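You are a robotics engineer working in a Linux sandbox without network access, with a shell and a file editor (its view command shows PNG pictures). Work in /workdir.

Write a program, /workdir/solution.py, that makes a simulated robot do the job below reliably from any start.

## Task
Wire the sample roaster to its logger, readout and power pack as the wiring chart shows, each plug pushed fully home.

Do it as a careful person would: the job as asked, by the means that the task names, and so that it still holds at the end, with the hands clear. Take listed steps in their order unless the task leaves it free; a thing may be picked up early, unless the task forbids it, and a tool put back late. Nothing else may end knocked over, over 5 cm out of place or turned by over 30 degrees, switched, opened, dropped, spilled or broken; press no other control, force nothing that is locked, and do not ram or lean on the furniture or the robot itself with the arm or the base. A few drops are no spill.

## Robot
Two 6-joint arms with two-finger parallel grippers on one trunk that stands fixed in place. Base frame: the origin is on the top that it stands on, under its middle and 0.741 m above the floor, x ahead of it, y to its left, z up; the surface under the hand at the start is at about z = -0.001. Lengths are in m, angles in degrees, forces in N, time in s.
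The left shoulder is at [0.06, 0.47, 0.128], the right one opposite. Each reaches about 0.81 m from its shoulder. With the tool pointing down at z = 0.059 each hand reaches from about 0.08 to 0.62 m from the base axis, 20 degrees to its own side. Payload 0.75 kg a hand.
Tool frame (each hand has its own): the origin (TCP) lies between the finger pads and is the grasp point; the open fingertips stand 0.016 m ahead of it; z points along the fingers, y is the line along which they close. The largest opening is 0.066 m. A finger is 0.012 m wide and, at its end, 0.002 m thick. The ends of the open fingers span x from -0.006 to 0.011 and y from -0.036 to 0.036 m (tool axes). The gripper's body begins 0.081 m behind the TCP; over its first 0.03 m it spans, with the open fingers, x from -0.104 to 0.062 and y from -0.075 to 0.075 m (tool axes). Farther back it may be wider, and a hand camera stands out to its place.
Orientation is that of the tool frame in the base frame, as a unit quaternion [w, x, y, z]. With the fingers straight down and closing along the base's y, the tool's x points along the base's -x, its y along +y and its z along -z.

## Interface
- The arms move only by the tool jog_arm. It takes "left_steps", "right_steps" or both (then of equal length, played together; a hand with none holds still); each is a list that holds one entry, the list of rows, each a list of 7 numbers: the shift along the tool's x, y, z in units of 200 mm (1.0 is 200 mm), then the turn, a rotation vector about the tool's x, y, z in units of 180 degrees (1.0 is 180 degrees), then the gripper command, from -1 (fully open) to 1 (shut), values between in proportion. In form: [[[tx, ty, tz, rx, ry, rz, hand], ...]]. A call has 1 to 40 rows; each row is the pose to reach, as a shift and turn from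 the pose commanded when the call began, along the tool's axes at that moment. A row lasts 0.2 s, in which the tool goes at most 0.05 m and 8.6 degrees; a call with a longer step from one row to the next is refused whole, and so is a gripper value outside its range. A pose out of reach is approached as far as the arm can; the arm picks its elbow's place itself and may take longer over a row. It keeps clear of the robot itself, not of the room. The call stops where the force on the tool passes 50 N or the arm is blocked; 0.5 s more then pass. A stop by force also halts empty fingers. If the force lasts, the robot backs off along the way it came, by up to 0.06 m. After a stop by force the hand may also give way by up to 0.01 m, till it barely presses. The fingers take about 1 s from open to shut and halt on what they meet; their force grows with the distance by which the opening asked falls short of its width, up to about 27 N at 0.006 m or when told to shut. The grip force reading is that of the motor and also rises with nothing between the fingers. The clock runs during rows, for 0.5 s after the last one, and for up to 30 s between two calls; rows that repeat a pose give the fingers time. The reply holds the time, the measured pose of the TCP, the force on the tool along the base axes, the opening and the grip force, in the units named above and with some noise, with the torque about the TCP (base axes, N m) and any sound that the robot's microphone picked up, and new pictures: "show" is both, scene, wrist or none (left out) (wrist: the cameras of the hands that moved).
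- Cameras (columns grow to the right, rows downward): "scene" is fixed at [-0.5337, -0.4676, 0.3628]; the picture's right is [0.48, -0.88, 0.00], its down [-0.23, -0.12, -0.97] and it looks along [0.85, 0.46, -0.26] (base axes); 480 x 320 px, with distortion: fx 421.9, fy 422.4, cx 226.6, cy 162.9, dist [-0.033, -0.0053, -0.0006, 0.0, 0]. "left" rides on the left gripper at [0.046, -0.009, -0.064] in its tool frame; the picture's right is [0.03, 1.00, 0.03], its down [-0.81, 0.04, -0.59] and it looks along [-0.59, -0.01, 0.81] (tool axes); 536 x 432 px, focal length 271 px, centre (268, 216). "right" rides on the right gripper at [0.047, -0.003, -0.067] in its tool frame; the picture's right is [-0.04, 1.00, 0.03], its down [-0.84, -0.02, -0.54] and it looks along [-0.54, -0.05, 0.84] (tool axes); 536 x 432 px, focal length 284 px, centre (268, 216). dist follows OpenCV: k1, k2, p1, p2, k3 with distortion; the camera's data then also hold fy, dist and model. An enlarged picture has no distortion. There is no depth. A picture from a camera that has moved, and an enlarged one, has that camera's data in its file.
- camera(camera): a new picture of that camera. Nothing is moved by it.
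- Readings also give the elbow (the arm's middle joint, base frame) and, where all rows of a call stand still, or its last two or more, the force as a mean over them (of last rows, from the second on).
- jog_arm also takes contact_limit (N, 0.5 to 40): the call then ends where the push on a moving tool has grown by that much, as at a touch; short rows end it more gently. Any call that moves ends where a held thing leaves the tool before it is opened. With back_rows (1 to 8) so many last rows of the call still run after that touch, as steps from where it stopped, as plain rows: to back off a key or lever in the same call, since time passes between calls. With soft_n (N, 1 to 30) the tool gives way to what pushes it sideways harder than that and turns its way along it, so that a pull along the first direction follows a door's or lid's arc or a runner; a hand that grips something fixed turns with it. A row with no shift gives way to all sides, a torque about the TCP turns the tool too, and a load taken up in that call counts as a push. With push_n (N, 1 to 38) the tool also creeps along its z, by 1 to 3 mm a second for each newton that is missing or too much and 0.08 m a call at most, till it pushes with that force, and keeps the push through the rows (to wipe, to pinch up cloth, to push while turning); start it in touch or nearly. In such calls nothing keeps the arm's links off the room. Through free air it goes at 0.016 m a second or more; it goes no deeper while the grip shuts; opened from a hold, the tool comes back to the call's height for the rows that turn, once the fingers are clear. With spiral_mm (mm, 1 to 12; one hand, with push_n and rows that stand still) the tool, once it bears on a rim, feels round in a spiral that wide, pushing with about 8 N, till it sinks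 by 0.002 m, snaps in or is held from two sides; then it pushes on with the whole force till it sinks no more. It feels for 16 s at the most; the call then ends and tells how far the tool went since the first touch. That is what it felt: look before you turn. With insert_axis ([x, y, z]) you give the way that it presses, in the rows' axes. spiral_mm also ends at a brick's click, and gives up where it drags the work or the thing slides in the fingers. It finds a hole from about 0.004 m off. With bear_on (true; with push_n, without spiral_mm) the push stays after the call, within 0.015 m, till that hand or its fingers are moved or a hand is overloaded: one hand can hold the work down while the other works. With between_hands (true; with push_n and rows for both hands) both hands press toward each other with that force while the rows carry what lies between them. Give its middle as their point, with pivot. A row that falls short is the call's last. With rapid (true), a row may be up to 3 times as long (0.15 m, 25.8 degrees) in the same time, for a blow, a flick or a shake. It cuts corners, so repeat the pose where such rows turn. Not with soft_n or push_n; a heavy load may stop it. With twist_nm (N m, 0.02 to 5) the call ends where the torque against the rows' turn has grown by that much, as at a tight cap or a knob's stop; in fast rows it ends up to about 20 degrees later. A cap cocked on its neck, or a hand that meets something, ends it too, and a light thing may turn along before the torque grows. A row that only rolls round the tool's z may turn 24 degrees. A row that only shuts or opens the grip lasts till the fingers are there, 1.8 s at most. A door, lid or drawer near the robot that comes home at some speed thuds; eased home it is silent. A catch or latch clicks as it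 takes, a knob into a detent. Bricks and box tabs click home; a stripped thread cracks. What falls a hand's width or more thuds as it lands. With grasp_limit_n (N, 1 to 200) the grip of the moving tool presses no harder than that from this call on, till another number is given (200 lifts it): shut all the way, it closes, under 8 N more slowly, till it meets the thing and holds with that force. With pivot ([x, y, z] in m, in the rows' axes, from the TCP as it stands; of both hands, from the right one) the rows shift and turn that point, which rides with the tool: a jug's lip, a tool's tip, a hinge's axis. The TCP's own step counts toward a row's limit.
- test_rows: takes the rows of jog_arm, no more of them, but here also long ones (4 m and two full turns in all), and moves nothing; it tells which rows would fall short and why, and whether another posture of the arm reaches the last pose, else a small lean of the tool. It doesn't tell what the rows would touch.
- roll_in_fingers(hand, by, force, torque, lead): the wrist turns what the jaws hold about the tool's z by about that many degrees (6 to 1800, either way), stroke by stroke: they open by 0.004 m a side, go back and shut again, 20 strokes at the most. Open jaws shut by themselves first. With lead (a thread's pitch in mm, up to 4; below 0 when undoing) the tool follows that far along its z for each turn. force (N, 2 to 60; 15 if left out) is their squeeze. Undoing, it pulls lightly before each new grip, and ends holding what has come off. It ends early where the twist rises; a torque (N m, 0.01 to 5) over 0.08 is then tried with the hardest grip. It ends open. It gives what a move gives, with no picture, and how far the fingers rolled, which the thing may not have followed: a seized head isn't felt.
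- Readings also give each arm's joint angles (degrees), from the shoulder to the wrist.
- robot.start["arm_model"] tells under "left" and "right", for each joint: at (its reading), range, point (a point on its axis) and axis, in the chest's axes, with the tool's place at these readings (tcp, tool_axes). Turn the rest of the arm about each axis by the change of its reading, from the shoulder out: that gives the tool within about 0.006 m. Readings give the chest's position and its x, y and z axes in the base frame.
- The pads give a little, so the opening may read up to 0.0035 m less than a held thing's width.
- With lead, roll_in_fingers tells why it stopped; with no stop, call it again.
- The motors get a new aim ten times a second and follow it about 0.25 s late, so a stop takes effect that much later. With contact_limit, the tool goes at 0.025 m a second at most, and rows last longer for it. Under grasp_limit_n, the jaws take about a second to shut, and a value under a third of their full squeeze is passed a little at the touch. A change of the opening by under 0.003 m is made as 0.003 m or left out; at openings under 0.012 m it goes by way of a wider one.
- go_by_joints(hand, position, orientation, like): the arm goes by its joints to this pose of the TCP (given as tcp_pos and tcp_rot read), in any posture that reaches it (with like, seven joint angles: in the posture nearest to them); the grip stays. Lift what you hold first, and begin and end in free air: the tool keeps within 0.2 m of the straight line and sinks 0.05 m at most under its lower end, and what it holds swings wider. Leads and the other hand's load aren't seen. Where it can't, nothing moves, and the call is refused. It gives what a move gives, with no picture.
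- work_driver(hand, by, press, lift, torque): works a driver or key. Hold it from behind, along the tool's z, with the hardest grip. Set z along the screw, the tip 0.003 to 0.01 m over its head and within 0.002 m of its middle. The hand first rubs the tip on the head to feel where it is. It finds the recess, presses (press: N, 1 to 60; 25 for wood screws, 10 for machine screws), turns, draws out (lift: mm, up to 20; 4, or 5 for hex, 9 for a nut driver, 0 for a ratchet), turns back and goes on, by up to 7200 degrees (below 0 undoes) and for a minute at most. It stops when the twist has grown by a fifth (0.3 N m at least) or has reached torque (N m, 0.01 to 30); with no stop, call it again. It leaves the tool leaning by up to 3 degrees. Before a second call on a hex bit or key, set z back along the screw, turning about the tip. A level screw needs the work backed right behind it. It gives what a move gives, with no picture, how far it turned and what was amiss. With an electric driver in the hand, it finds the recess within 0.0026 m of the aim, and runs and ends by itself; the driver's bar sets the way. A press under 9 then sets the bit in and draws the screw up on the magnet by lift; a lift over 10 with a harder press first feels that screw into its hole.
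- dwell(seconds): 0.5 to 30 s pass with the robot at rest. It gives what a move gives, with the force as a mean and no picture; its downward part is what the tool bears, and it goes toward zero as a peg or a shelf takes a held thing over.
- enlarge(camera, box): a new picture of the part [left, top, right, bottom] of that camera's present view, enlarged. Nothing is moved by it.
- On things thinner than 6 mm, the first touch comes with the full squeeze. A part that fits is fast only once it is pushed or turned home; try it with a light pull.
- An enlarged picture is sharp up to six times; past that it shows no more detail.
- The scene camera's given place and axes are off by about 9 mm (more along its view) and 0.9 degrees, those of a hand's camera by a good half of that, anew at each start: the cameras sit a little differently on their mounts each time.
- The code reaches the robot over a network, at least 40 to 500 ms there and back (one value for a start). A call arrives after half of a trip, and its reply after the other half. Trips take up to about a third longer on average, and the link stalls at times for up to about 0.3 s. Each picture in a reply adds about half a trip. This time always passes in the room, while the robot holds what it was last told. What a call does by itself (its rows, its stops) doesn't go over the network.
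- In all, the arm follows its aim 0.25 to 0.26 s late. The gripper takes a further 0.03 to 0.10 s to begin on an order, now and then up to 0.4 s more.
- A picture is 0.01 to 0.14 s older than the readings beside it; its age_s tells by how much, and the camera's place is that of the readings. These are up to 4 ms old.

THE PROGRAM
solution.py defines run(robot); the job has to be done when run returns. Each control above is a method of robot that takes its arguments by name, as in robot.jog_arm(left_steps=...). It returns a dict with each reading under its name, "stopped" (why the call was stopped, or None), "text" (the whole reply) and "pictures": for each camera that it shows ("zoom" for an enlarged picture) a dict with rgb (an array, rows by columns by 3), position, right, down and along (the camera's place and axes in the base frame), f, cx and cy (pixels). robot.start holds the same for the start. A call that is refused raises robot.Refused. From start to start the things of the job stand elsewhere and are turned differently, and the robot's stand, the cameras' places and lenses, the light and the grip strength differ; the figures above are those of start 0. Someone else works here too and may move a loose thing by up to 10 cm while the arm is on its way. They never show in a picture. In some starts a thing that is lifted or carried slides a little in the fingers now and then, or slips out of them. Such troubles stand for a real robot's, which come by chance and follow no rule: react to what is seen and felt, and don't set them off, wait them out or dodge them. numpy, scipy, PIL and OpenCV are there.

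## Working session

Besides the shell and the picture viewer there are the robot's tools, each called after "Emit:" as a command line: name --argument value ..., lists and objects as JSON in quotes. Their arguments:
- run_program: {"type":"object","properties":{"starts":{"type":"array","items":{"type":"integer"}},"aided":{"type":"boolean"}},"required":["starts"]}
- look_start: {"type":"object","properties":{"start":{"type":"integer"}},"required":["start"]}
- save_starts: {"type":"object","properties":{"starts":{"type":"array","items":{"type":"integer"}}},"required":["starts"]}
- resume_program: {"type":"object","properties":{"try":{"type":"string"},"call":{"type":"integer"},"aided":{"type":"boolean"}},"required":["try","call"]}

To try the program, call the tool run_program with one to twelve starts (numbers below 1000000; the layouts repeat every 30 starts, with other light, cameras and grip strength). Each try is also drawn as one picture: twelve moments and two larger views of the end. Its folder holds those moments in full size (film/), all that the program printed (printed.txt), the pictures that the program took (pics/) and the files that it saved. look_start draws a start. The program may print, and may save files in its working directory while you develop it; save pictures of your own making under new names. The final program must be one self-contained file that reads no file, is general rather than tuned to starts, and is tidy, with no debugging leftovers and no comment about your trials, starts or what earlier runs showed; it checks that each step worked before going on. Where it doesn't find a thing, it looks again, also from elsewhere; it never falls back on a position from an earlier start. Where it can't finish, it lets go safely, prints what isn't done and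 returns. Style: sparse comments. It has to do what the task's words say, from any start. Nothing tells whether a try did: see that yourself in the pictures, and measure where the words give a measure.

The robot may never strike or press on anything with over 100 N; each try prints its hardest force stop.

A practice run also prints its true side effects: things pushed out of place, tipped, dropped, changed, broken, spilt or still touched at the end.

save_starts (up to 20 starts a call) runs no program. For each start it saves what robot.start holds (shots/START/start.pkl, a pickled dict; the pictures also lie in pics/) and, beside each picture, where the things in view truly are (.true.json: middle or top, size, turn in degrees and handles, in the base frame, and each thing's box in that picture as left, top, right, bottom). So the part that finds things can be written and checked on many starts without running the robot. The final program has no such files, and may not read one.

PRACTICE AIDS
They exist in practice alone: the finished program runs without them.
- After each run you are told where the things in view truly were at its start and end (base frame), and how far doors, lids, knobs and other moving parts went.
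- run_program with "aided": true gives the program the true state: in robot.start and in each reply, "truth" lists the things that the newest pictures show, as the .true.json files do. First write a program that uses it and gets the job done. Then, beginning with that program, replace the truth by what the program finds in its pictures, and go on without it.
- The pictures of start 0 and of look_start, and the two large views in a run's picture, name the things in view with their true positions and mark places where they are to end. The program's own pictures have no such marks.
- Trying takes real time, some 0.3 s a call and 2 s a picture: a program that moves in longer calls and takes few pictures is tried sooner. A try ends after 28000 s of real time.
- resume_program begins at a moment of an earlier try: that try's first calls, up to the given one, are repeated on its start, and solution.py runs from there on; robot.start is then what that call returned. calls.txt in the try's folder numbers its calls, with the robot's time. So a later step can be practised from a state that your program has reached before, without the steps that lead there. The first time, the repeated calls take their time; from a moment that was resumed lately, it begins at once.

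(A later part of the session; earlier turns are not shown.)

Emit:
run_program --starts '[0]' --aided true

```text
start 0: the program ran to its end; ended at 21 s after 17 calls; force stops 0; side effects: none; picture: runs/005_start0/film.png
truly, at the start (base frame, m): red lead middle [0.219, -0.026, 0.001]; red plug middle [0.307, 0.184, 0.005], turned -6.0 degrees; red plug middle [0.16, -0.24, 0.005], turned 179.0 degrees; yellow lead middle [0.156, -0.103, 0.003]; yellow plug middle [0.13, -0.331, 0.005], turned 172.0 degrees; green lead middle [0.282, -0.068, 0.003]; green plug middle [0.376, 0.09, 0.005], turned -50.0 degrees; green plug middle [0.307, -0.234, 0.005], turned -140.0 degrees; blue lead middle [0.247, -0.197, 0.001]; blue plug middle [0.256, -0.043, 0.005], turned -17.0 degrees; blue plug middle [0.203, -0.356, 0.005], turned 147.0 degrees; white lead middle [0.148, -0.125, 0.003]; white plug middle [0.224, 0.057, 0.005], turned -37.0 degrees; white plug middle [0.087, -0.315, 0.005], turned 149.0 degrees; wiring chart middle [0.513, -0.207, 0.165], turned -105.0 degrees; tube cap middle [0.319, 0.377, 0.006], turned -96.0 degrees
truly, at the end (base frame, m): red lead middle [0.219, -0.026, 0.001]; red plug middle [0.307, 0.184, 0.005], turned -6.0 degrees; red plug middle [0.16, -0.24, 0.005], turned 179.0 degrees; yellow lead middle [0.156, -0.103, 0.003]; yellow plug middle [0.135, 0.116, 0.005], turned 23.0 degrees; yellow plug middle [0.13, -0.331, 0.005], turned 172.0 degrees; green lead middle [0.282, -0.068, 0.003]; green plug middle [0.376, 0.09, 0.005], turned -50.0 degrees; green plug middle [0.307, -0.234, 0.005], turned -140.0 degrees; blue lead middle [0.247, -0.197, 0.001]; blue plug middle [0.256, -0.043, 0.005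], turned -17.0 degrees; blue plug middle [0.203, -0.356, 0.005], turned 147.0 degrees; white lead middle [0.148, -0.125, 0.003]; white plug middle [0.224, 0.057, 0.005], turned -37.0 degrees; white plug middle [0.087, -0.315, 0.005], turned 149.0 degrees; tube cap middle [0.319, 0.377, 0.006], turned -96.0 degrees
ame': 'red lead', 'centre': [0.219, -0.026, 0.001], 'corners': [[0.16, -0.216, 0.005], [0.16, -0.216, 0.005], [0.304, 0.16, 0.005], [0.304, 0.16, 0.005]], 'top_z': 0.005}, {'name': 'red plug', 'centre': [0.307, 0.184, 0.005], 'size': [0.016, 0.012, 0.051], 'yaw': -6.0, 'tilt': 90, 'foot_top_z': [-0.001, 0.011]}, {'name': 'red plug', 'centre': [0.16, -0.24, 0.005], 'size': [0.016, 0.012, 0.051], 'yaw': 179.0, 'tilt': 90, 'foot_top_z': [-0.001, 0.011]}, {'name': 'yellow lead', 'centre': [0.156, -0.103, 0.003], 'corners': [[0.145, 0.094, 0.005], [0.133, -0.307, 0.005], [0.133, -0.307, 0.005], [0.145, 0.094, 0.005]], 'top_z': 0.006}, {'name': 'yellow plug', 'centre': [0.135, 0.116, 0.005], 'size': [0.016, 0.012, 0.051], 'yaw': 23.0, 'tilt': 90, 'foot_top_z': [-0.001, 0.011]}, {'name': 'yellow plug', 'centre': [0.13, -0.331, 0.005], 'size': [0.016, 0.012, 0.051], 'yaw': 172.0, 'tilt': 90, 'foot_top_z': [-0.001, 0.011]}, {'name': 'green lead', 'centre': [0.282, -0.068, 0.003], 'corners': [[0.357, 0.075, 0.005], [0.251, -0.175, 0.005], [0.291, -0.216, 0.006], [0.357, 0.075, 0.005]], 'top_z': 0.006}, {'name': 'green plug', 'centre': [0.376, 0.09, 0.005], 'size': [0.016, 0.012, 0.051], 'yaw': -50.0, 'tilt': 90, 'foot_top_z': [-0.001, 0.011]}, {'name': 'green plug', 'centre': [0.307, -0.234, 0.005], 'size': [0.016, 0.012, 0.051], 'yaw': -140.0, 'tilt': 88, 'foot_top_z': [-0.002, 0.012]}, {'name': 'blue lead', 'centre': [0.247, -0.197, 0.001], 'corners': [[0.25, -0.064,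 0.006], [0.215, -0.338, 0.005], [0.215, -0.338, 0.005], [0.25, -0.064, 0.006]], 'top_z': 0.006}, {'name': 'blue plug', 'centre': [0.256, -0.043, 0.005], 'size': [0.016, 0.012, 0.047], 'yaw': -17.0, 'tilt': 87, 'foot_top_z': [-0.002, 0.013]}, {'name': 'blue plug', 'centre': [0.203, -0.356, 0.005], 'size': [0.016, 0.012, 0.047], 'yaw': 147.0, 'tilt': 90, 'foot_top_z': [-0.001, 0.011]}, {'name': 'white lead', 'centre': [0.148, -0.125, 0.003], 'corners': [[0.098, -0.297, 0.005], [0.098, -0.297, 0.005], [0.211, 0.04, 0.005], [0.211, 0.04, 0.005]], 'top_z': 0.006}, {'name': 'white plug', 'centre': [0.224, 0.057, 0.005], 'size': [0.016, 0.012, 0.047], 'yaw': -37.0, 'tilt': 90, 'foot_top_z': [-0.001, 0.011]}, {'name': 'white plug', 'centre': [0.087, -0.315, 0.005], 'size': [0.016, 0.012, 0.047], 'yaw': 149.0, 'tilt': 90, 'foot_top_z': [-0.001, 0.011]}, {'name': 'tube cap', 'centre': [0.319, 0.377, 0.006], 'size': [0.033, 0.033, 0.015], 'yaw': -96.0, 'tilt': 0, 'foot_top_z': [-0.001, 0.014]}], 'pictures': {}}
```

```bash
cd /workdir/runs/005_start0; ls . pics; cut -c1-700 printed.txt; cat calls.txt | cut -c1-200
```

```text
.:
calls.txt
film
film.png
pics
printed.txt
solution.py

pics:
000_left.json
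000_left.png
000_right.json
000_right.png
000_scene.json
000_scene.png
001_left.json
001_left.png
002_zoom.json
002_zoom.png
003_left.json
003_left.png
004_right.json
004_right.png
006_zoom.json
006_zoom.png
007_right.json
007_right.png
007_scene.json
007_scene.png
008_zoom.json
008_zoom.png
009_right.json
009_right.png
010_zoom.json
010_zoom.png
011_right.json
011_right.png
013_zoom.json
013_zoom.png
014_right.json
014_right.png
015_zoom.json
015_zoom.png
016_right.json
016_right.png
016_scene.json
016_scene.png
017_right.json
017_right.png
018_zoom.json
018_zoom.png
/workdir/runs/005_start0 ['.link', 'solution.py', 'printed.txt', 'pics'] ['Refused', 'start']
left cmd [0.33 0.12 0.08] err [ 0.0027 -0.0003 -0.0034] [0.23 0.29 0.33] None
t: 2.2
left_tcp_pos: [0.3327, 0.1197, 0.0766]
left_tcp_rot: [0.212, 0.125, 0.969, -0.026]
left_force: [3.5, -5.3, -0.9]
left_mean force: [3.42, -4.26, -0.84]
left_ft_torque: [0.08, 0.1, 0.01]
left_grip_width: 0.066
left_finger_force: 0.1
left_joint angles: [59.8, 12.3, 0.0, 107.8, -25.0, 44.9, 60.6]
left_elbow: [0.1209, 0.3649, 0.4091]
right_tcp_pos: [0.2889, -0.2048, 0.3093]
right_tcp_rot: [-0.006, -0.003, 1.0, -0.006]
right_force: [1.0, 0.6, 1.4]
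right_mean force: [0.56, 0.76, 0.86]
right_ft_torque: [-0.08, 0.01, -0.01]
right_grip_width: 0.066
right_finger_force: 0.1
right_joint angles: [49.1, 1.1, 0.0, 73.1, 0.2, 106.9, 48.8]
right_elbow: [0.103, -0.4211, 0.427]
left joints allow a turn about the tool's z of: [230.0, -110.0]
chest position: [0.0002, -0.0001, 0.128]
chest axes: [[1.0, 0.0, 0.0], [0.0, 1.0, 0.0], [0.0, 0.0, 1.0]]
{'stopped': None, 't': 2.2, 'left_tcp_pos': [0.3327, 0.1197, 0.0766], 'left_tcp_rot': [0.212, 0.125, 0.969, -0.026], 'left_force': [3.5, -5.3, -0.9], 'left_mean force': [3.42, -4.26, -0.84], 'left_ft_torque': [0.08, 0.1, 0.01], 'left_grip_width': 0.066, 'left_finger_force': 0.1, 'left_joint angles': [59.8, 12.3, 0.0, 107.8, -25.0, 44.9, 60.6], 'left_elbow': [0.1209, 0.3649, 0.4091], 'right_tcp_pos': [0.2889, -0.2048, 0.3093], 'right_tcp_rot': [-0.006, -0.003, 1.0, -0.006], 'right_force': [1.0, 0.6, 1.4], 'right_mean force': [0.56, 0.76, 0.86], 'right_ft_torque': [-0.08, 0.01, -0.01], 'right_grip_width': 0.066, 'right_finger_force': 0.1, 'right_joint angles': [49.1, 1.1, 0.0, 73.1, 0.2, 106.9
2.14 times; it has an f, cx and cy of its own
{'position': array([0.2647, 0.1295, 0.1145]), 'right': array([ 0.2443,  0.9691, -0.0346]), 'down': array([ 0.4803, -0.0899,  0.8725]), 'along': array([ 0.8424, -0.2297, -0.4874]), 'f': 580.5, 'cx': 253.0, 'cy': 250.3, 'age_s': 0.025, 'rgb': (432, 536, 3)}
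left cmd [0.25 0.25 0.2 ] err [-0.0034  0.0011 -0.0053] [ 0.16  0.33 -0.29] None
right cmd [ 0.28 -0.08  0.08] err [ 0.0023 -0.0026 -0.0004] [-0.54  0.03 -0.07] None
right cmd [ 0.24 -0.26  0.08] err [-0.0008  0.0016 -0.0006] [-0.05 -0.04 -0.19] None
right cmd [ 0.256 -0.043  0.04 ] err [ 0.0011 -0.0016  0.0002] [-0.14 -0.39 -0.57] None
right cmd [0.224 0.057 0.04 ] err [ 0.0031 -0.0024 -0.0016] [-0.46 -0.36 -0.13] None
right cmd [ 0.16 -0.24  0.04] err [ 0.      0.0016 -0.0005] [ 0.   -0.34  0.69] None
right cmd [ 0.16 -0.24  0.1 ] err [-0.0008 -0.0028 -0.003 ] [-0.57 -0.11  0.34] None
taken dict_keys(['stopped', 'text', 'taken', 'truth', 'pictures'])
{'stopped': None, 'text': 'right hand would fall short: row 1 (row 1: joint 5 at its end (1 is at the shoulder); short by 0.289 m and 0.0 degrees; no clear posture reaches the last pose from here)', 'right hand would fall short': 'row 1 (row 1: joint 5 at its end (1 is at the shoulder); short by 0.289 m and 0.0 degrees; no clear posture reaches the last pose from here)', 'truth': [{'name': 'red lead', 'centre': [0.219, -0.026, 0.001], 'corners': [[0.16, -0.216, 0.005], [0.16, -0.216, 0.005], [0.304, 0.16, 0.005], [0.304, 0.16, 0.005]], 'top_z': 0.005}, {'name': 'red plug', 'centre': [0.307, 0.184, 0.005], 'size': [0.016, 0.012, 0.051], 'yaw': -6.0, 'tilt': 90, 'foot_top_z': [-0.001, 0.011]},
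1 2.2 s jog_arm
2 2.3 s enlarge
3 4.7 s jog_arm
4 7.5 s jog_arm
5 7.5 s enlarge
6 10.0 s jog_arm
7 10.1 s enlarge
8 13.7 s jog_arm
9 13.8 s enlarge
10 15.6 s jog_arm
11 15.7 s enlarge
12 18.9 s jog_arm
13 19.0 s enlarge
14 20.6 s jog_arm
15 20.8 s camera
16 20.8 s enlarge
17 20.9 s test_rows
```

View /workdir/runs/005_start0/film.png

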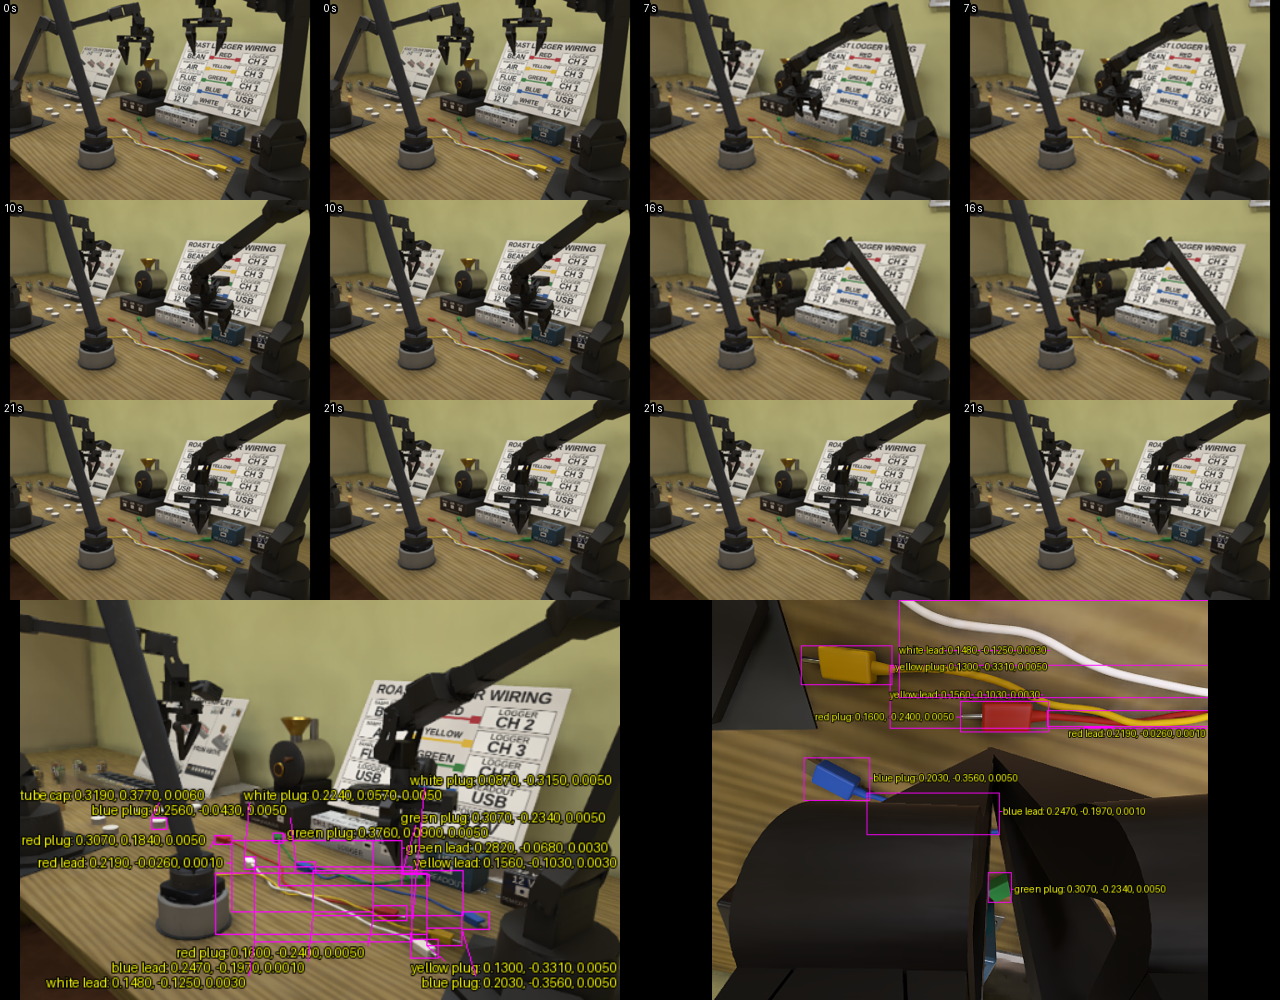

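```bash
cd /workdir; cat > mont.py <<'EOF'
import sys
from PIL import Image, ImageDraw
def mont(files,out,cols=3,rot=True,scale=1):
    ims=[Image.open(f).convert('RGB') for f in files]
    ims=[im.rotate(180) if rot and 'scene' not in f else im for im,f in zip(ims,files)]
    ims=[im.resize((int(im.width*scale),int(im.height*scale)),Image.LANCZOS) for im in ims]
    w=max(i.width for i in ims);h=max(i.height for i in ims)
    W=Image.new('RGB',(w*cols,h*((len(ims)+cols-1)//cols)))
    for i,(im,f) in enumerate(zip(ims,files)):
        ImageDraw.Draw(im).text((3,3),f.split('/')[-1],fill=(0,255,255))
        W.paste(im,((i%cols)*w,(i//cols)*h))
    W.save(out)
if __name__=='__main__':
    a=sys.argv[1:]
    rot=True;cols=3;scale=1
    while a[0].startswith('-'):
        if a[0]=='-n': rot=False
        elif a[0].startswith('-c'): cols=int(a[0][2:])
        elif a[0].startswith('-s'): scale=float(a[0][2:])
        a=a[1:]
    mont(a,'/workdir/tmp/m.png',cols,rot,scale)
EOF
cd runs/005_start0/pics; python3 /workdir/mont.py 001_left.png 004_right.png 007_right.png 002_zoom.png 006_zoom.png 008_zoom.png 009_right.png 011_right.png 014_right.png 010_zoom.png 013_zoom.png 016_right.png
```

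```text
(no output)
```

View /workdir/tmp/m.png

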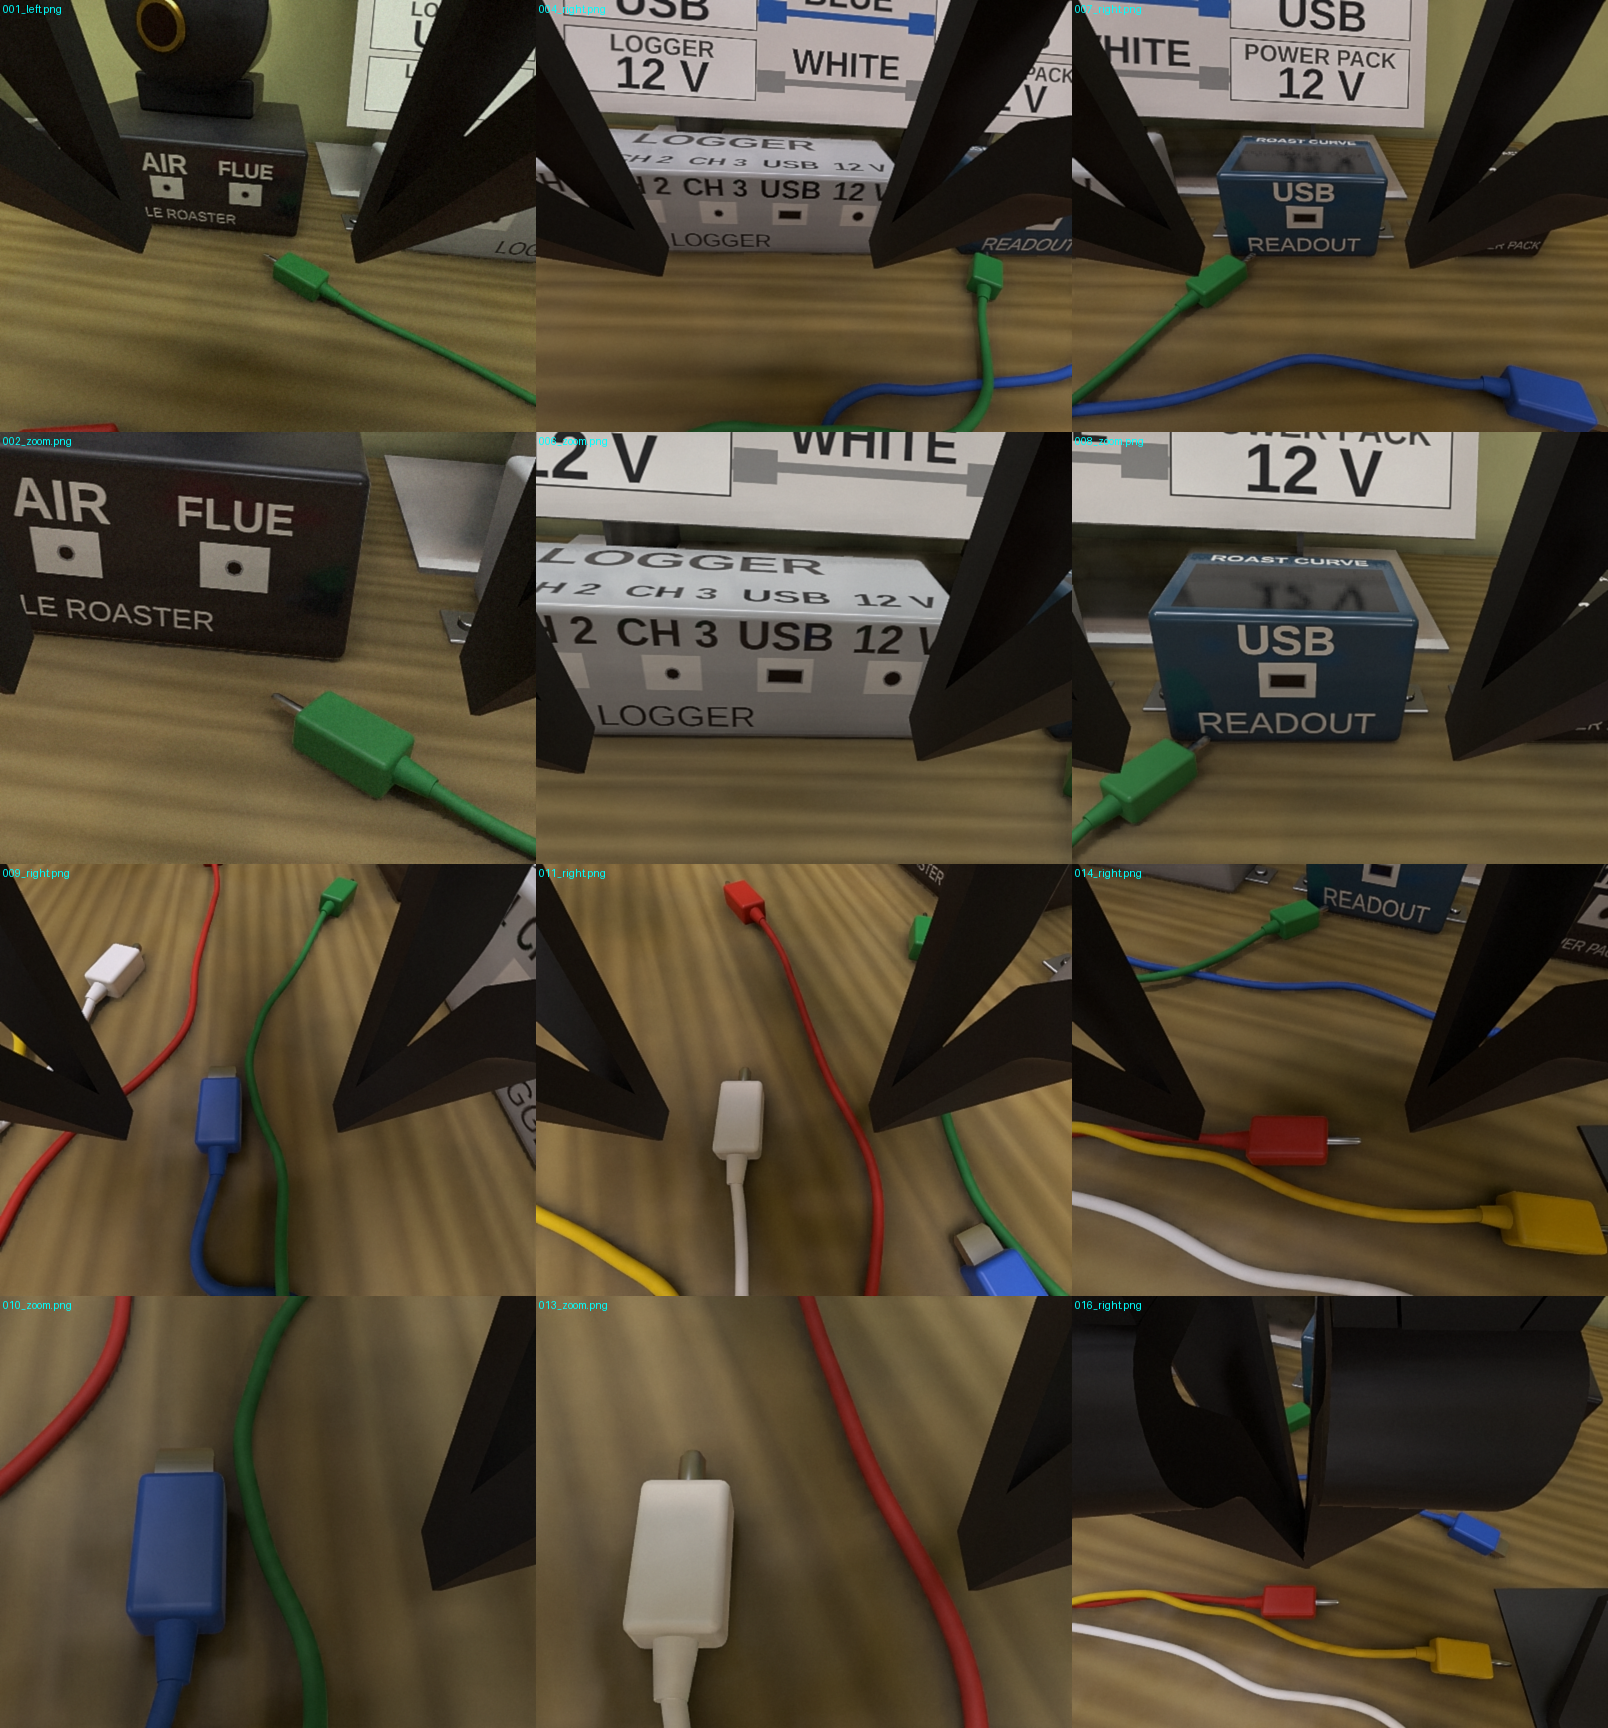

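```bash
cd /workdir; cat > tmp/stats.py <<'EOF'
import pickle, json, numpy as np, os
from scipy.spatial.transform import Rotation as Ro
np.set_printoptions(precision=3,suppress=True,linewidth=200)
def qR(q): return Ro.from_quat([q[1],q[2],q[3],q[0]]).as_matrix()
names=set(); sizes=set(); P=[]
for s in sorted(map(int,os.listdir('shots'))):
    d=pickle.load(open(f'shots/{s}/start.pkl','rb'))
    out=f'{s:5d}'
    for h in('left','right'):
        R=qR(d[h+'_tcp_rot']);p=np.array(d[h+'_tcp_pos']);c=d['pictures'][h]
        out+=f" | {np.round(R.T@(c['position']-p)*1000).astype(int)} {np.round(R.T@c['along'],2)} f{c['f']:.0f} {'D' if 'dist' in c else ''}{c['rgb'].shape[:2] if c['rgb'].shape[:2]!=(432,536) else ''}"
    T=json.load(open(f'shots/{s}/pics/000_scene.true.json'))['things']
    for t in T:
        names.add(t['name'])
        if t['name']=='wiring chart': out+=f" | {t['centre']} {t['yaw']} {t['size'][0]}"
        if 'plug' in t['name']: sizes.add((t['name'],tuple(t['size']))); P.append((t['name'],*t['centre'],t['yaw'],t['tilt'],t['foot_top_z'][1]-t['foot_top_z'][0]))
    print(out)
print(names,sizes)
for n in['red','yellow','green','blue','white']:
  for side in(0,1):
    A=np.array([p[1:] for p in P if p[0].startswith(n) and (abs(p[4])<90)==(side==0)])
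    A[:,3]=(A[:,3]+90+180)%360-180
    print(n,side,len(A),A.min(0),A.max(0))
EOF
python3 tmp/stats.py
```

```text
    0 | [ 46  -8 -63] [-0.59 -0.01  0.81] f271  | [ 46  -3 -67] [-0.54 -0.05  0.84] f284  | [0.513, -0.207, 0.165] -105.0 0.429
    1 | [ 44  -4 -63] [-0.62  0.07  0.78] f337  | [ 47  -1 -65] [-0.61 -0.06  0.79] f335  | [0.655, -0.067, 0.154] -85.0 0.406
    2 | [ 48  -1 -63] [-0.6   0.03  0.8 ] f282  | [ 46   0 -68] [-0.58 -0.08  0.81] f299  | [0.582, -0.11, 0.16] -92.0 0.423
    3 | [ 47  -3 -64] [-0.61  0.01  0.8 ] f323  | [ 50   6 -66] [-0.62  0.03  0.78] f290  | [0.627, -0.09, 0.149] -93.0 0.406
    4 | [ 44   3 -61] [-0.63  0.1   0.77] f307  | [ 51   8 -66] [-0.51 -0.1   0.86] f310 
    5 | [ 57  -6 -66] [-0.58  0.    0.81] f306  | [ 49   6 -69] [-0.62 -0.09  0.78] f291  | [0.574, -0.172, 0.143] -96.0 0.389
    6 | [ 53  -3 -64] [-0.57 -0.03  0.82] f288  | [ 47  -1 -64] [-0.59  0.02  0.81] f334 
    7 | [ 49  -8 -68] [-0.58 -0.01  0.82] f319  | [ 42  10 -64] [-0.55 -0.    0.84] f302  | [0.544, -0.207, 0.165] -104.0 0.429
    8 | [ 46   4 -64] [-0.58  0.01  0.81] f291  | [ 49   4 -70] [-0.51  0.02  0.86] f296  | [0.666, -0.162, 0.151] -90.0 0.393
    9 | [ 49   3 -65] [-0.51 -0.02  0.86] f335  | [ 54   2 -69] [-0.63 -0.02  0.78] f270  | [0.546, -0.144, 0.16] -99.0 0.429
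   10 | [ 51  -5 -68] [-0.55 -0.03  0.83] f290  | [ 53   6 -66] [-0.57 -0.09  0.82] f276  | [0.614, -0.183, 0.148] -99.0 0.392
   11 | [ 54  -2 -69] [-0.52 -0.03  0.85] f291  | [ 54   9 -67] [-0.53 -0.    0.85] f291  | [0.546, -0.299, 0.143] -103.0 0.391
   12 | [ 51   0 -68] [-0.5   0.03  0.86] f272  | [ 49   7 -67] [-0.52 -0.01  0.85] f278  | [0.553, -0.204, 0.164] -102.0 0.429
   13 | [ 49  -8 -64] [-0.56  0.03  0.83] f335  | [ 49   8 -68] [-0.63 -0.01  0.78] f320  | [0.649, -0.105, 0.153] -85.0 0.421
   14 | [ 53   1 -65] [-0.59  0.09  0.8 ] f291  | [ 44   3 -65] [-0.55 -0.06  0.83] f328  | [0.564, -0.194, 0.166] -101.0 0.429
   15 | [ 47   3 -69] [-0.64 -0.01  0.76] f291  | [ 49  -3 -69] [-0.56 -0.1   0.82] f330  | [0.619, -0.075, 0.147] -94.0 0.391
   16 | [ 47   1 -65] [-0.58 -0.03  0.81] f310  | [ 50   3 -64] [-0.57 -0.04  0.82] f292  | [0.62, -0.148, 0.149] -100.0 0.399
   17 | [ 44   5 -63] [-0.59 -0.01  0.81] f285  | [ 55   1 -69] [-0.58 -0.01  0.82] f287  | [0.554, -0.176, 0.165] -98.0 0.429
   18 | [ 49  -5 -66] [-0.62  0.08  0.78] f311  | [ 53   4 -66] [-0.51 -0.04  0.86] f271  | [0.554, -0.27, 0.15] -105.0 0.401
   19 | [ 49  -6 -69] [-0.63  0.06  0.77] f295  | [ 49   2 -67] [-0.61 -0.05  0.79] f280  | [0.582, -0.2, 0.157] -96.0 0.419
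   20 | [ 53   1 -65] [-0.55 -0.03  0.84] f338  | [ 46   9 -64] [-0.63  0.03  0.78] f305 
   21 | [ 56   2 -69] [-0.58  0.07  0.81] f281  | [ 44   8 -65] [-0.54 -0.08  0.83] f326  | [0.645, -0.105, 0.157] -83.0 0.429
   22 | [ 54   3 -66] [-0.58  0.07  0.81] f277  | [ 52   1 -64] [-0.63 -0.08  0.78] f299  | [0.605, -0.152, 0.157] -94.0 0.429
   23 | [ 54   0 -66] [-0.63 -0.01  0.77] f294  | [ 45   0 -64] [-0.53 -0.03  0.85] f298 
   24 | [ 49   4 -67] [-0.62 -0.    0.78] f301  | [ 52   9 -68] [-0.58 -0.04  0.81] f338 
   25 | [ 47   3 -67] [-0.53  0.02  0.85] f328  | [ 52  11 -66] [-0.62  0.01  0.79] f328  | [0.61, -0.137, 0.166] -93.0 0.429
   26 | [ 47   0 -66] [-0.6   0.02  0.8 ] f279  | [ 43   5 -64] [-0.53 -0.01  0.85] f270  | [0.571, -0.16, 0.152] -97.0 0.392
   27 | [ 51  -7 -69] [-0.55 -0.04  0.83] f274  | [ 49   7 -65] [-0.61 -0.07  0.79] f338  | [0.546, -0.224, 0.149] -105.0 0.398
   28 | [ 50   0 -64] [-0.57  0.05  0.82] f294  | [ 54   6 -67] [-0.64 -0.04  0.76] f306  | [0.611, -0.177, 0.15] -96.0 0.403
   29 | [ 51   3 -67] [-0.53  0.01  0.85] f293  | [ 52  -2 -63] [-0.58 -0.05  0.82] f327  | [0.568, -0.141, 0.157] -99.0 0.406
   30 | [ 50   0 -67] [-0.52 -0.02  0.85] f323  | [ 47   8 -69] [-0.53  0.03  0.84] f288  | [0.513, -0.207, 0.165] -105.0 0.429
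   31 | [ 53  -2 -67] [-0.53  0.05  0.85] f279  | [ 49   4 -65] [-0.54 -0.05  0.84] f283  | [0.655, -0.067, 0.154] -85.0 0.406
   60 | [ 46  -1 -67] [-0.55 -0.    0.84] f306  | [ 51   7 -64] [-0.54  0.02  0.84] f318  | [0.513, -0.207, 0.165] -105.0 0.429
   90 | [ 50   0 -66] [-0.57  0.08  0.82] f340  | [ 49   9 -65] [-0.59 -0.03  0.8 ] f312  | [0.513, -0.207, 0.165] -105.0 0.429
 1234 | [ 44   3 -64] [-0.61  0.04  0.79] f309  | [ 51   9 -69] [-0.59 -0.04  0.8 ] f311 
50001 | [ 46  -3 -63] [-0.57  0.07  0.82] f269  | [ 52   9 -65] [-0.59 -0.01  0.81] f286  | [0.645, -0.105, 0.157] -83.0 0.429
{'red lead', 'wiring chart', 'tube cap', 'light switch rocker', 'slate display stand', 'green lead', 'blue plug', 'white lead', 'yellow plug', 'yellow lead', 'red plug', 'green plug', 'blue lead', 'white plug'} {('blue plug', (0.016, 0.013, 0.047)), ('green plug', (0.016, 0.012, 0.051)), ('green plug', (0.017, 0.013, 0.053)), ('green plug', (0.016, 0.012, 0.05)), ('white plug', (0.016, 0.012, 0.048)), ('yellow plug', (0.016, 0.012, 0.052)), ('white plug', (0.016, 0.012, 0.047)), ('yellow plug', (0.017, 0.013, 0.054)), ('red plug', (0.016, 0.012, 0.052)), ('green plug', (0.016, 0.013, 0.052)), ('white plug', (0.017, 0.013, 0.049)), ('red plug', (0.017, 0.013, 0.054)), ('yellow plug', (0.016, 0.012, 0.051)), ('white plug', (0.016, 0.012, 0.046)), ('yellow plug', (0.017, 0.013, 0.053)), ('white plug', (0.017, 0.013, 0.048)), ('yellow plug', (0.016, 0.012, 0.05)), ('red plug', (0.016, 0.012, 0.051)), ('red plug', (0.016, 0.012, 0.05)), ('red plug', (0.017, 0.013, 0.053)), ('white plug', (0.016, 0.013, 0.048)), ('blue plug', (0.016, 0.012, 0.047)), ('blue plug', (0.017, 0.013, 0.049)), ('yellow plug', (0.016, 0.013, 0.052)), ('red plug', (0.016, 0.013, 0.052)), ('blue plug', (0.016, 0.012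, 0.046)), ('blue plug', (0.017, 0.013, 0.048)), ('blue plug', (0.016, 0.013, 0.048)), ('green plug', (0.016, 0.012, 0.052)), ('blue plug', (0.016, 0.012, 0.045)), ('green plug', (0.017, 0.013, 0.054))}
red 0 35 [ 0.218  0.065 -0.004 10.    87.     0.012] [  0.45    0.368   0.006 143.     90.      0.015]
red 1 36 [   0.159   -0.379   -0.003 -149.      87.       0.012] [  0.396  -0.048   0.006 -46.     90.      0.017]
yellow 0 31 [ 0.135  0.04  -0.003 16.    85.     0.012] [  0.363   0.3     0.007 145.     90.      0.018]
yellow 1 32 [   0.021   -0.383   -0.004 -168.      90.       0.012] [  0.353  -0.105   0.006 -40.     90.      0.013]
green 0 36 [ 0.28  -0.265 -0.004 12.    88.     0.012] [  0.456   0.271   0.006 138.     90.      0.015]
green 1 36 [   0.266   -0.315   -0.004 -117.      85.       0.012] [  0.469   0.119   0.006 -19.     90.      0.017]
blue 0 36 [ 0.248 -0.129 -0.004 28.    85.     0.012] [  0.455   0.09    0.007 107.     90.      0.019]
blue 1 36 [   0.175   -0.435   -0.004 -142.      85.       0.012] [  0.478  -0.216   0.006 -48.     90.      0.017]
white 0 32 [ 0.142 -0.12  -0.004 44.    87.     0.012] [  0.348   0.167   0.006 146.     90.      0.015]
white 1 32 [   0.087   -0.495   -0.004 -154.      87.       0.012] [  0.387  -0.205   0.007 -40.     90.      0.015]
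```

```bash
cd /workdir; mkdir -p dev; cat > dev/base0.py <<'EOF'
import numpy as np, pickle, os, sys, time
from scipy.spatial.transform import Rotation as Ro
np.set_printoptions(precision=4,suppress=True,linewidth=200)
def qR(q): return Ro.from_quat([q[1],q[2],q[3],q[0]]).as_matrix()
def tool_R(yaw, tilt, roll=0):
    R0=np.diag([-1.,1,-1])
    return (Ro.from_euler('z',yaw,degrees=True)*Ro.from_euler('x',roll,degrees=True)*Ro.from_euler('y',-tilt,degrees=True)).as_matrix()@R0
LOG=[]
class Arm:
    def __init__(s, robot, n):
        s.r=robot; s.n=n
        s.p=np.array(robot.start[n+'_tcp_pos']); s.R=qR(robot.start[n+'_tcp_rot']); s.g=-1
    def go(s,p,R,g=None,v=0.03,hold=2,**kw):
        if g is not None: s.g=g
        d=s.R.T@(np.array(p)-s.p); w=Ro.from_matrix(s.R.T@R).as_rotvec(degrees=True)
        n=int(max(1,np.ceil(np.linalg.norm(d)/v),np.ceil(np.linalg.norm(w)/7)))
        rows=[[*(d*k/n/0.2),*(w*k/n/180),s.g] for k in range(1,n+1)]
        rows+=[rows[-1]]*hold
        o=s.r.jog_arm(**{s.n+'_steps':[[[float(x) for x in r] for r in rows]]},**kw)
        s.p=np.array(p,float); s.R=R
        print(s.n,'cmd',np.round(p,4),'err',np.round(np.array(o[s.n+'_tcp_pos'])-s.p,4),np.round(Ro.from_matrix(qR(o[s.n+'_tcp_rot'])@R.T).as_rotvec(degrees=True),2),o['stopped'],o[s.n+'_force'],o[s.n+'_grip_width'])
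        LOG.append((s.n,s.p.copy(),s.R.copy(),o))
        return o
def dump(robot):
    pickle.dump((robot.start,LOG),open('log.pkl','wb'))
EOF
cat dev/base0.py > solution.py; cat >> solution.py <<'EOF'
def run(robot):
    t0=time.time()
    ch=[t for t in robot.start['truth'] if t['name']=='wiring chart'][0]
    C=np.array(ch['centre']); C[2]=0; y0=ch['yaw']+90
    W=Ro.from_euler('z',y0,degrees=True).as_matrix()
    L=Arm(robot,'left'); R=Arm(robot,'right')
    rng=np.random.default_rng(1)
    L.go([0.25,0.3,0.2],tool_R(0,0))
    for A,lo,hi in((R,-0.15,0.25),(L,0.05,0.4)):
        for i in range(40):
            u=np.array([rng.uniform(-0.33,-0.22),rng.uniform(lo,hi),rng.uniform(0.06,0.22)])
            yaw=y0+np.degrees(np.arctan2(0.03-u[1],-u[0]))+rng.uniform(-20,20)
            A.go(C+W@u,tool_R(yaw,rng.uniform(15,50),rng.uniform(-15,15)),show='wrist',hold=3)
        for g in(-0.5,0,0.3,0.5,1,-1):
            A.go(A.p,A.R,g=g,show='wrist',hold=4)
        A.go([0.22,-0.3 if A is R else 0.3,0.2],tool_R(0,0))
    dump(robot); print(time.time()-t0)
EOF
```

```text
(no output)
```

Emit:
run_program --starts '[2,1]' --aided true

```text
start 2: the program ran to its end; ended at 229 s after 95 calls; force stops 0; side effects: none; picture: runs/006_start2/film.png
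truly, at the start (base frame, m): red lead middle [0.299, 0.044, -0.001]; red plug middle [0.28, 0.275, 0.002], turned 18.0 degrees; red plug middle [0.256, -0.155, 0.003], turned 121.0 degrees; yellow lead middle [0.173, -0.04, -0.001]; yellow plug middle [0.161, 0.186, 0.002], turned 7.0 degrees; yellow plug middle [0.067, -0.217, 0.002], turned 102.0 degrees; green lead middle [0.345, 0.01, -0.001]; green plug middle [0.356, 0.204, 0.002], turned -3.0 degrees; green plug middle [0.344, -0.184, 0.002], turned -177.0 degrees; blue lead middle [0.322, -0.129, -0.001]; blue plug middle [0.318, 0.042, 0.003], turned -4.0 degrees; blue plug middle [0.364, -0.293, 0.003], turned -156.0 degrees; white lead middle [0.339, -0.039, 0.0]; white plug middle [0.332, 0.147, 0.002], turned 0.0 degrees; white plug middle [0.387, -0.216, 0.002], turned 164.0 degrees; wiring chart middle [0.582, -0.11, 0.16], turned -92.0 degrees
truly, at the end (base frame, m): red lead middle [0.299, 0.044, -0.001]; red plug middle [0.28, 0.275, 0.002], turned 18.0 degrees; red plug middle [0.256, -0.155, 0.003], turned 121.0 degrees; yellow lead middle [0.173, -0.04, -0.001]; yellow plug middle [0.161, 0.186, 0.002], turned 7.0 degrees; yellow plug middle [0.067, -0.217, 0.002], turned 102.0 degrees; green lead middle [0.345, 0.01, -0.001]; green plug middle [0.356, 0.204, 0.002], turned -3.0 degrees; green plug middle [0.344, -0.184, 0.002], turned -177.0 degrees; blue lead middle [0.322, -0.129, -0.001]; blue plug middle [0.318, 0.042, 0.003], turned -4.0 degrees; blue plug middle [0.364, -0.293, 0.003], turned -156.0 degrees; white lead middle [0.339, -0.039, 0.0]; white plug middle [0.332, 0.147, 0.002], turned 0.0 degrees; white plug middle [0.387, -0.216, 0.002], turned 164.0 degrees; tube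 cap middle [0.26, 0.382, 0.003], turned -57.0 degrees
5 -0.14  0.53] None [-2.2, 3.2, -0.9] 0.066
left cmd [0.3142 0.1733 0.1214] err [-0.0022 -0.0012 -0.0011] [ 0.04  0.22 -0.2 ] None [3.2, -4.4, 0.3] 0.066
left cmd [0.3491 0.1116 0.1037] err [0.0029 0.0011 0.0055] [-0.6  -0.69  0.39] None [0.6, 0.7, 2.1] 0.066
left cmd [0.3284 0.0465 0.1738] err [-0.0005  0.0029  0.0011] [-0.1  -0.35  0.68] None [-2.7, 5.3, -2.1] 0.066
left cmd [0.3023 0.0727 0.2159] err [-0.0015 -0.0018 -0.0025] [ 0.22 -0.04 -0.12] None [1.9, -4.1, 0.7] 0.066
left cmd [0.2666 0.0246 0.2187] err [0.0014 0.0034 0.0007] [ 0.   -0.35 -0.01] None [-0.5, 3.9, -0.9] 0.066
left cmd [0.3342 0.1028 0.1266] err [-0.0001 -0.0029  0.0066] [-1.01 -0.53  0.44] None [-0.2, -0.1, 1.7] 0.066
left cmd [0.2874 0.0874 0.1453] err [ 0.0029 -0.0001 -0.0033] [ 0.21 -0.03  0.47] None [2.6, -5.0, -0.1] 0.066
left cmd [0.3157 0.2295 0.1629] err [ 0.0008 -0.0011  0.0008] [-0.55  0.1  -0.32] None [2.1, -2.3, -0.8] 0.066
left cmd [0.2702 0.0888 0.082 ] err [0.0035 0.0053 0.0012] [ 0.11 -0.56  0.14] None [-1.2, 4.1, 1.1] 0.066
left cmd [0.3395 0.1434 0.1277] err [-0.0004 -0.0017 -0.0025] [0.25 0.3  0.15] None [1.7, -3.5, -2.2] 0.066
left cmd [0.2834 0.2711 0.0852] err [ 0.0007 -0.0053 -0.0018] [-0.6  -0.13  0.03] None [2.5, -4.4, -1.2] 0.066
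left cmd [0.3261 0.2733 0.0603] err [-0.0034 -0.0024 -0.0008] [-0.81  0.04 -0.35] None [-1.2, -0.6, 0.7] 0.066
left cmd [0.2973 0.2872 0.1022] err [ 0.0021 -0.0005 -0.0002] [-0.89 -0.53 -0.18] None [3.1, -1.2, 0.6] 0.066
left cmd [0.3408 0.2017 0.1888] err [-0.0414  0.085  -0.0868] [-10.81  -6.84  12.94] None [2.8, -0.9, 0.6] 0.066
left cmd [0.3627 0.2649 0.2046] err [-0.0633  0.0218 -0.1026] [-13.95 -18.96  28.32] None [3.4, -1.2, 0.0] 0.066
left cmd [0.3627 0.2649 0.2046] err [-0.0642  0.0216 -0.1028] [-13.92 -18.97  28.21] None [2.1, -2.0, 0.6] 0.0499
left cmd [0.3627 0.2649 0.2046] err [-0.0645  0.022  -0.1033] [-13.94 -18.91  28.95] None [2.3, -1.0, 0.0] 0.0331
left cmd [0.3627 0.2649 0.2046] err [-0.0647  0.0215 -0.1036] [-13.89 -18.92  28.74] None [1.6, -0.5, 0.8] 0.023
left cmd [0.3627 0.2649 0.2046] err [-0.0647  0.0215 -0.1036] [-14.03 -18.79  29.07] None [1.8, -1.4, 0.6] 0.017
left cmd [0.3627 0.2649 0.2046] err [-0.0654  0.0202 -0.1032] [-14.07 -18.79  28.69] None [1.6, -1.8, -0.4] 0.0
left cmd [0.3627 0.2649 0.2046] err [-0.065   0.0206 -0.1028] [-14.1  -18.97  28.78] None [0.9, -1.6, 0.6] 0.066
left cmd [0.22 0.3  0.2 ] err [-0.0516 -0.0542 -0.15  ] [-13.41 -19.59  28.57] None [0.6, 3.4, -0.2] 0.066
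139.67000794410706

start 1: the program ran to its end; ended at 259 s after 95 calls; force stops 0; side effects: none; picture: runs/006_start1/film.png
truly, at the start (base frame, m): red lead middle [0.313, 0.046, 0.002]; red plug middle [0.313, 0.279, 0.004], turned 17.0 degrees; red plug middle [0.317, -0.186, 0.005], turned -175.0 degrees; yellow lead middle [0.289, -0.049, -0.001]; yellow plug middle [0.224, 0.177, 0.003], turned 16.0 degrees; yellow plug middle [0.353, -0.274, 0.003], turned -164.0 degrees; green lead middle [0.314, 0.106, -0.001]; green plug middle [0.375, 0.271, 0.003], turned -47.0 degrees; green plug middle [0.352, -0.077, 0.003], turned -156.0 degrees; blue lead middle [0.463, -0.114, -0.001]; blue plug middle [0.455, 0.056, 0.003], turned -7.0 degrees; blue plug middle [0.438, -0.273, 0.003], turned 146.0 degrees; white lead middle [0.255, -0.109, -0.001]; white plug middle [0.219, 0.09, 0.003], turned -3.0 degrees; white plug middle [0.3, -0.304, 0.003], turned -160.0 degrees; wiring chart middle [0.655, -0.067, 0.154], turned -85.0 degrees
truly, at the end (base frame, m): red lead middle [0.313, 0.046, 0.002]; red plug middle [0.313, 0.279, 0.004], turned 17.0 degrees; red plug middle [0.317, -0.186, 0.005], turned -175.0 degrees; yellow lead middle [0.289, -0.049, -0.001]; yellow plug middle [0.224, 0.177, 0.003], turned 16.0 degrees; yellow plug middle [0.353, -0.274, 0.003], turned -164.0 degrees; green lead middle [0.314, 0.106, -0.001]; green plug middle [0.375, 0.271, 0.003], turned -47.0 degrees; green plug middle [0.352, -0.077, 0.003], turned -156.0 degrees; blue lead middle [0.463, -0.114, -0.001]; blue plug middle [0.455, 0.056, 0.003], turned -7.0 degrees; blue plug middle [0.438, -0.273, 0.003], turned 146.0 degrees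; white lead middle [0.255, -0.109, -0.001]; white plug middle [0.219, 0.09, 0.003], turned -3.0 degrees; white plug middle [0.3, -0.304, 0.003], turned -160.0 degrees; tube cap middle [0.307, 0.457, 0.004], turned -125.0 degrees
 None [-3.2, 3.4, 0.1] 0.0659
left cmd [0.3546 0.1816 0.1214] err [ 0.0006 -0.0017 -0.0028] [ 0.11  0.42 -0.23] None [4.1, -3.9, 0.1] 0.0659
left cmd [0.3968 0.1246 0.1037] err [0.0036 0.0008 0.0063] [-0.65 -0.39  0.45] None [0.4, 0.2, 1.8] 0.0659
left cmd [0.3842 0.0574 0.1738] err [ 0.001   0.0031 -0.0002] [-0.01 -0.1   0.44] None [-3.4, 5.9, -2.4] 0.0659
left cmd [0.3551 0.0803 0.2159] err [ 0.0001 -0.0012 -0.0052] [0.41 0.36 0.22] None [3.4, -6.3, 0.8] 0.0659
left cmd [0.3255 0.0281 0.2187] err [0.0001 0.0029 0.0007] [ 0.58 -0.15 -0.18] None [-1.5, 6.2, -2.0] 0.0659
left cmd [0.3832 0.114  0.1266] err [ 0.0014 -0.0017  0.0061] [-0.6  -0.46  0.27] None [-0.2, -0.6, 1.8] 0.0659
left cmd [0.3385 0.093  0.1453] err [ 0.002  -0.0012 -0.0035] [0.33 0.27 0.46] None [1.3, -2.7, -0.7] 0.0659
left cmd [0.3493 0.2375 0.1629] err [ 0.0004 -0.0021 -0.001 ] [-0.27  0.12 -0.09] None [4.9, -3.1, 0.2] 0.0659
left cmd [0.3213 0.0923 0.082 ] err [0.0021 0.0036 0.0004] [ 0.16 -0.34 -0.15] None [-1.8, 4.0, 1.3] 0.0659
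left cmd [0.3834 0.155  0.1277] err [ 0.0004 -0.0031 -0.0033] [ 0.28  0.24 -0.02] None [3.1, -4.3, 0.5] 0.0659
left cmd [0.3122 0.2749 0.0852] err [ 0.0004 -0.002   0.0006] [-0.61  0.03  0.18] None [3.5, -4.6, -0.7] 0.0659
left cmd [0.3543 0.2822 0.0603] err [-0.0038 -0.0024  0.0004] [-0.82  0.41 -0.04] None [-4.1, 0.0, -0.2] 0.0659
left cmd [0.3241 0.2925 0.1022] err [ 0.0016 -0.0015  0.0012] [-0.64 -0.08  0.34] None [4.9, -1.9, 0.5] 0.0659
left cmd [0.3776 0.213  0.1888] err [-0.0336  0.0497 -0.0538] [-5.67 -4.46  8.62] None [-2.7, 2.0, -1.3] 0.0659
left cmd [0.3916 0.2784 0.2046] err [-0.048  -0.015  -0.0703] [ -6.85 -17.29  23.42] None [-2.3, 1.6, -1.7] 0.0659
left cmd [0.3916 0.2784 0.2046] err [-0.0478 -0.0154 -0.0699] [ -7.   -17.31  23.41] None [-1.7, 0.9, -0.6] 0.05
left cmd [0.3916 0.2784 0.2046] err [-0.0476 -0.0157 -0.0696] [ -7.08 -17.44  23.38] None [-1.1, 1.2, -0.4] 0.0331
left cmd [0.3916 0.2784 0.2046] err [-0.0488 -0.0158 -0.0705] [ -6.97 -17.07  23.36] None [-3.5, 1.3, 0.2] 0.023
left cmd [0.3916 0.2784 0.2046] err [-0.0485 -0.0163 -0.07  ] [ -7.1  -17.11  23.24] None [-2.4, 0.4, 0.0] 0.0169
left cmd [0.3916 0.2784 0.2046] err [-0.0482 -0.0151 -0.0702] [ -6.55 -17.39  23.11] None [-2.3, 3.1, -1.0] 0.0
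left cmd [0.3916 0.2784 0.2046] err [-0.0489 -0.0163 -0.0701] [ -6.92 -17.09  23.16] None [-2.1, 1.3, -1.8] 0.0659
left cmd [0.22 0.3  0.2 ] err [-0.0307 -0.0862 -0.1175] [ -6.96 -18.08  22.72] None [-0.5, 3.5, -0.4] 0.0659
153.43680596351624
```

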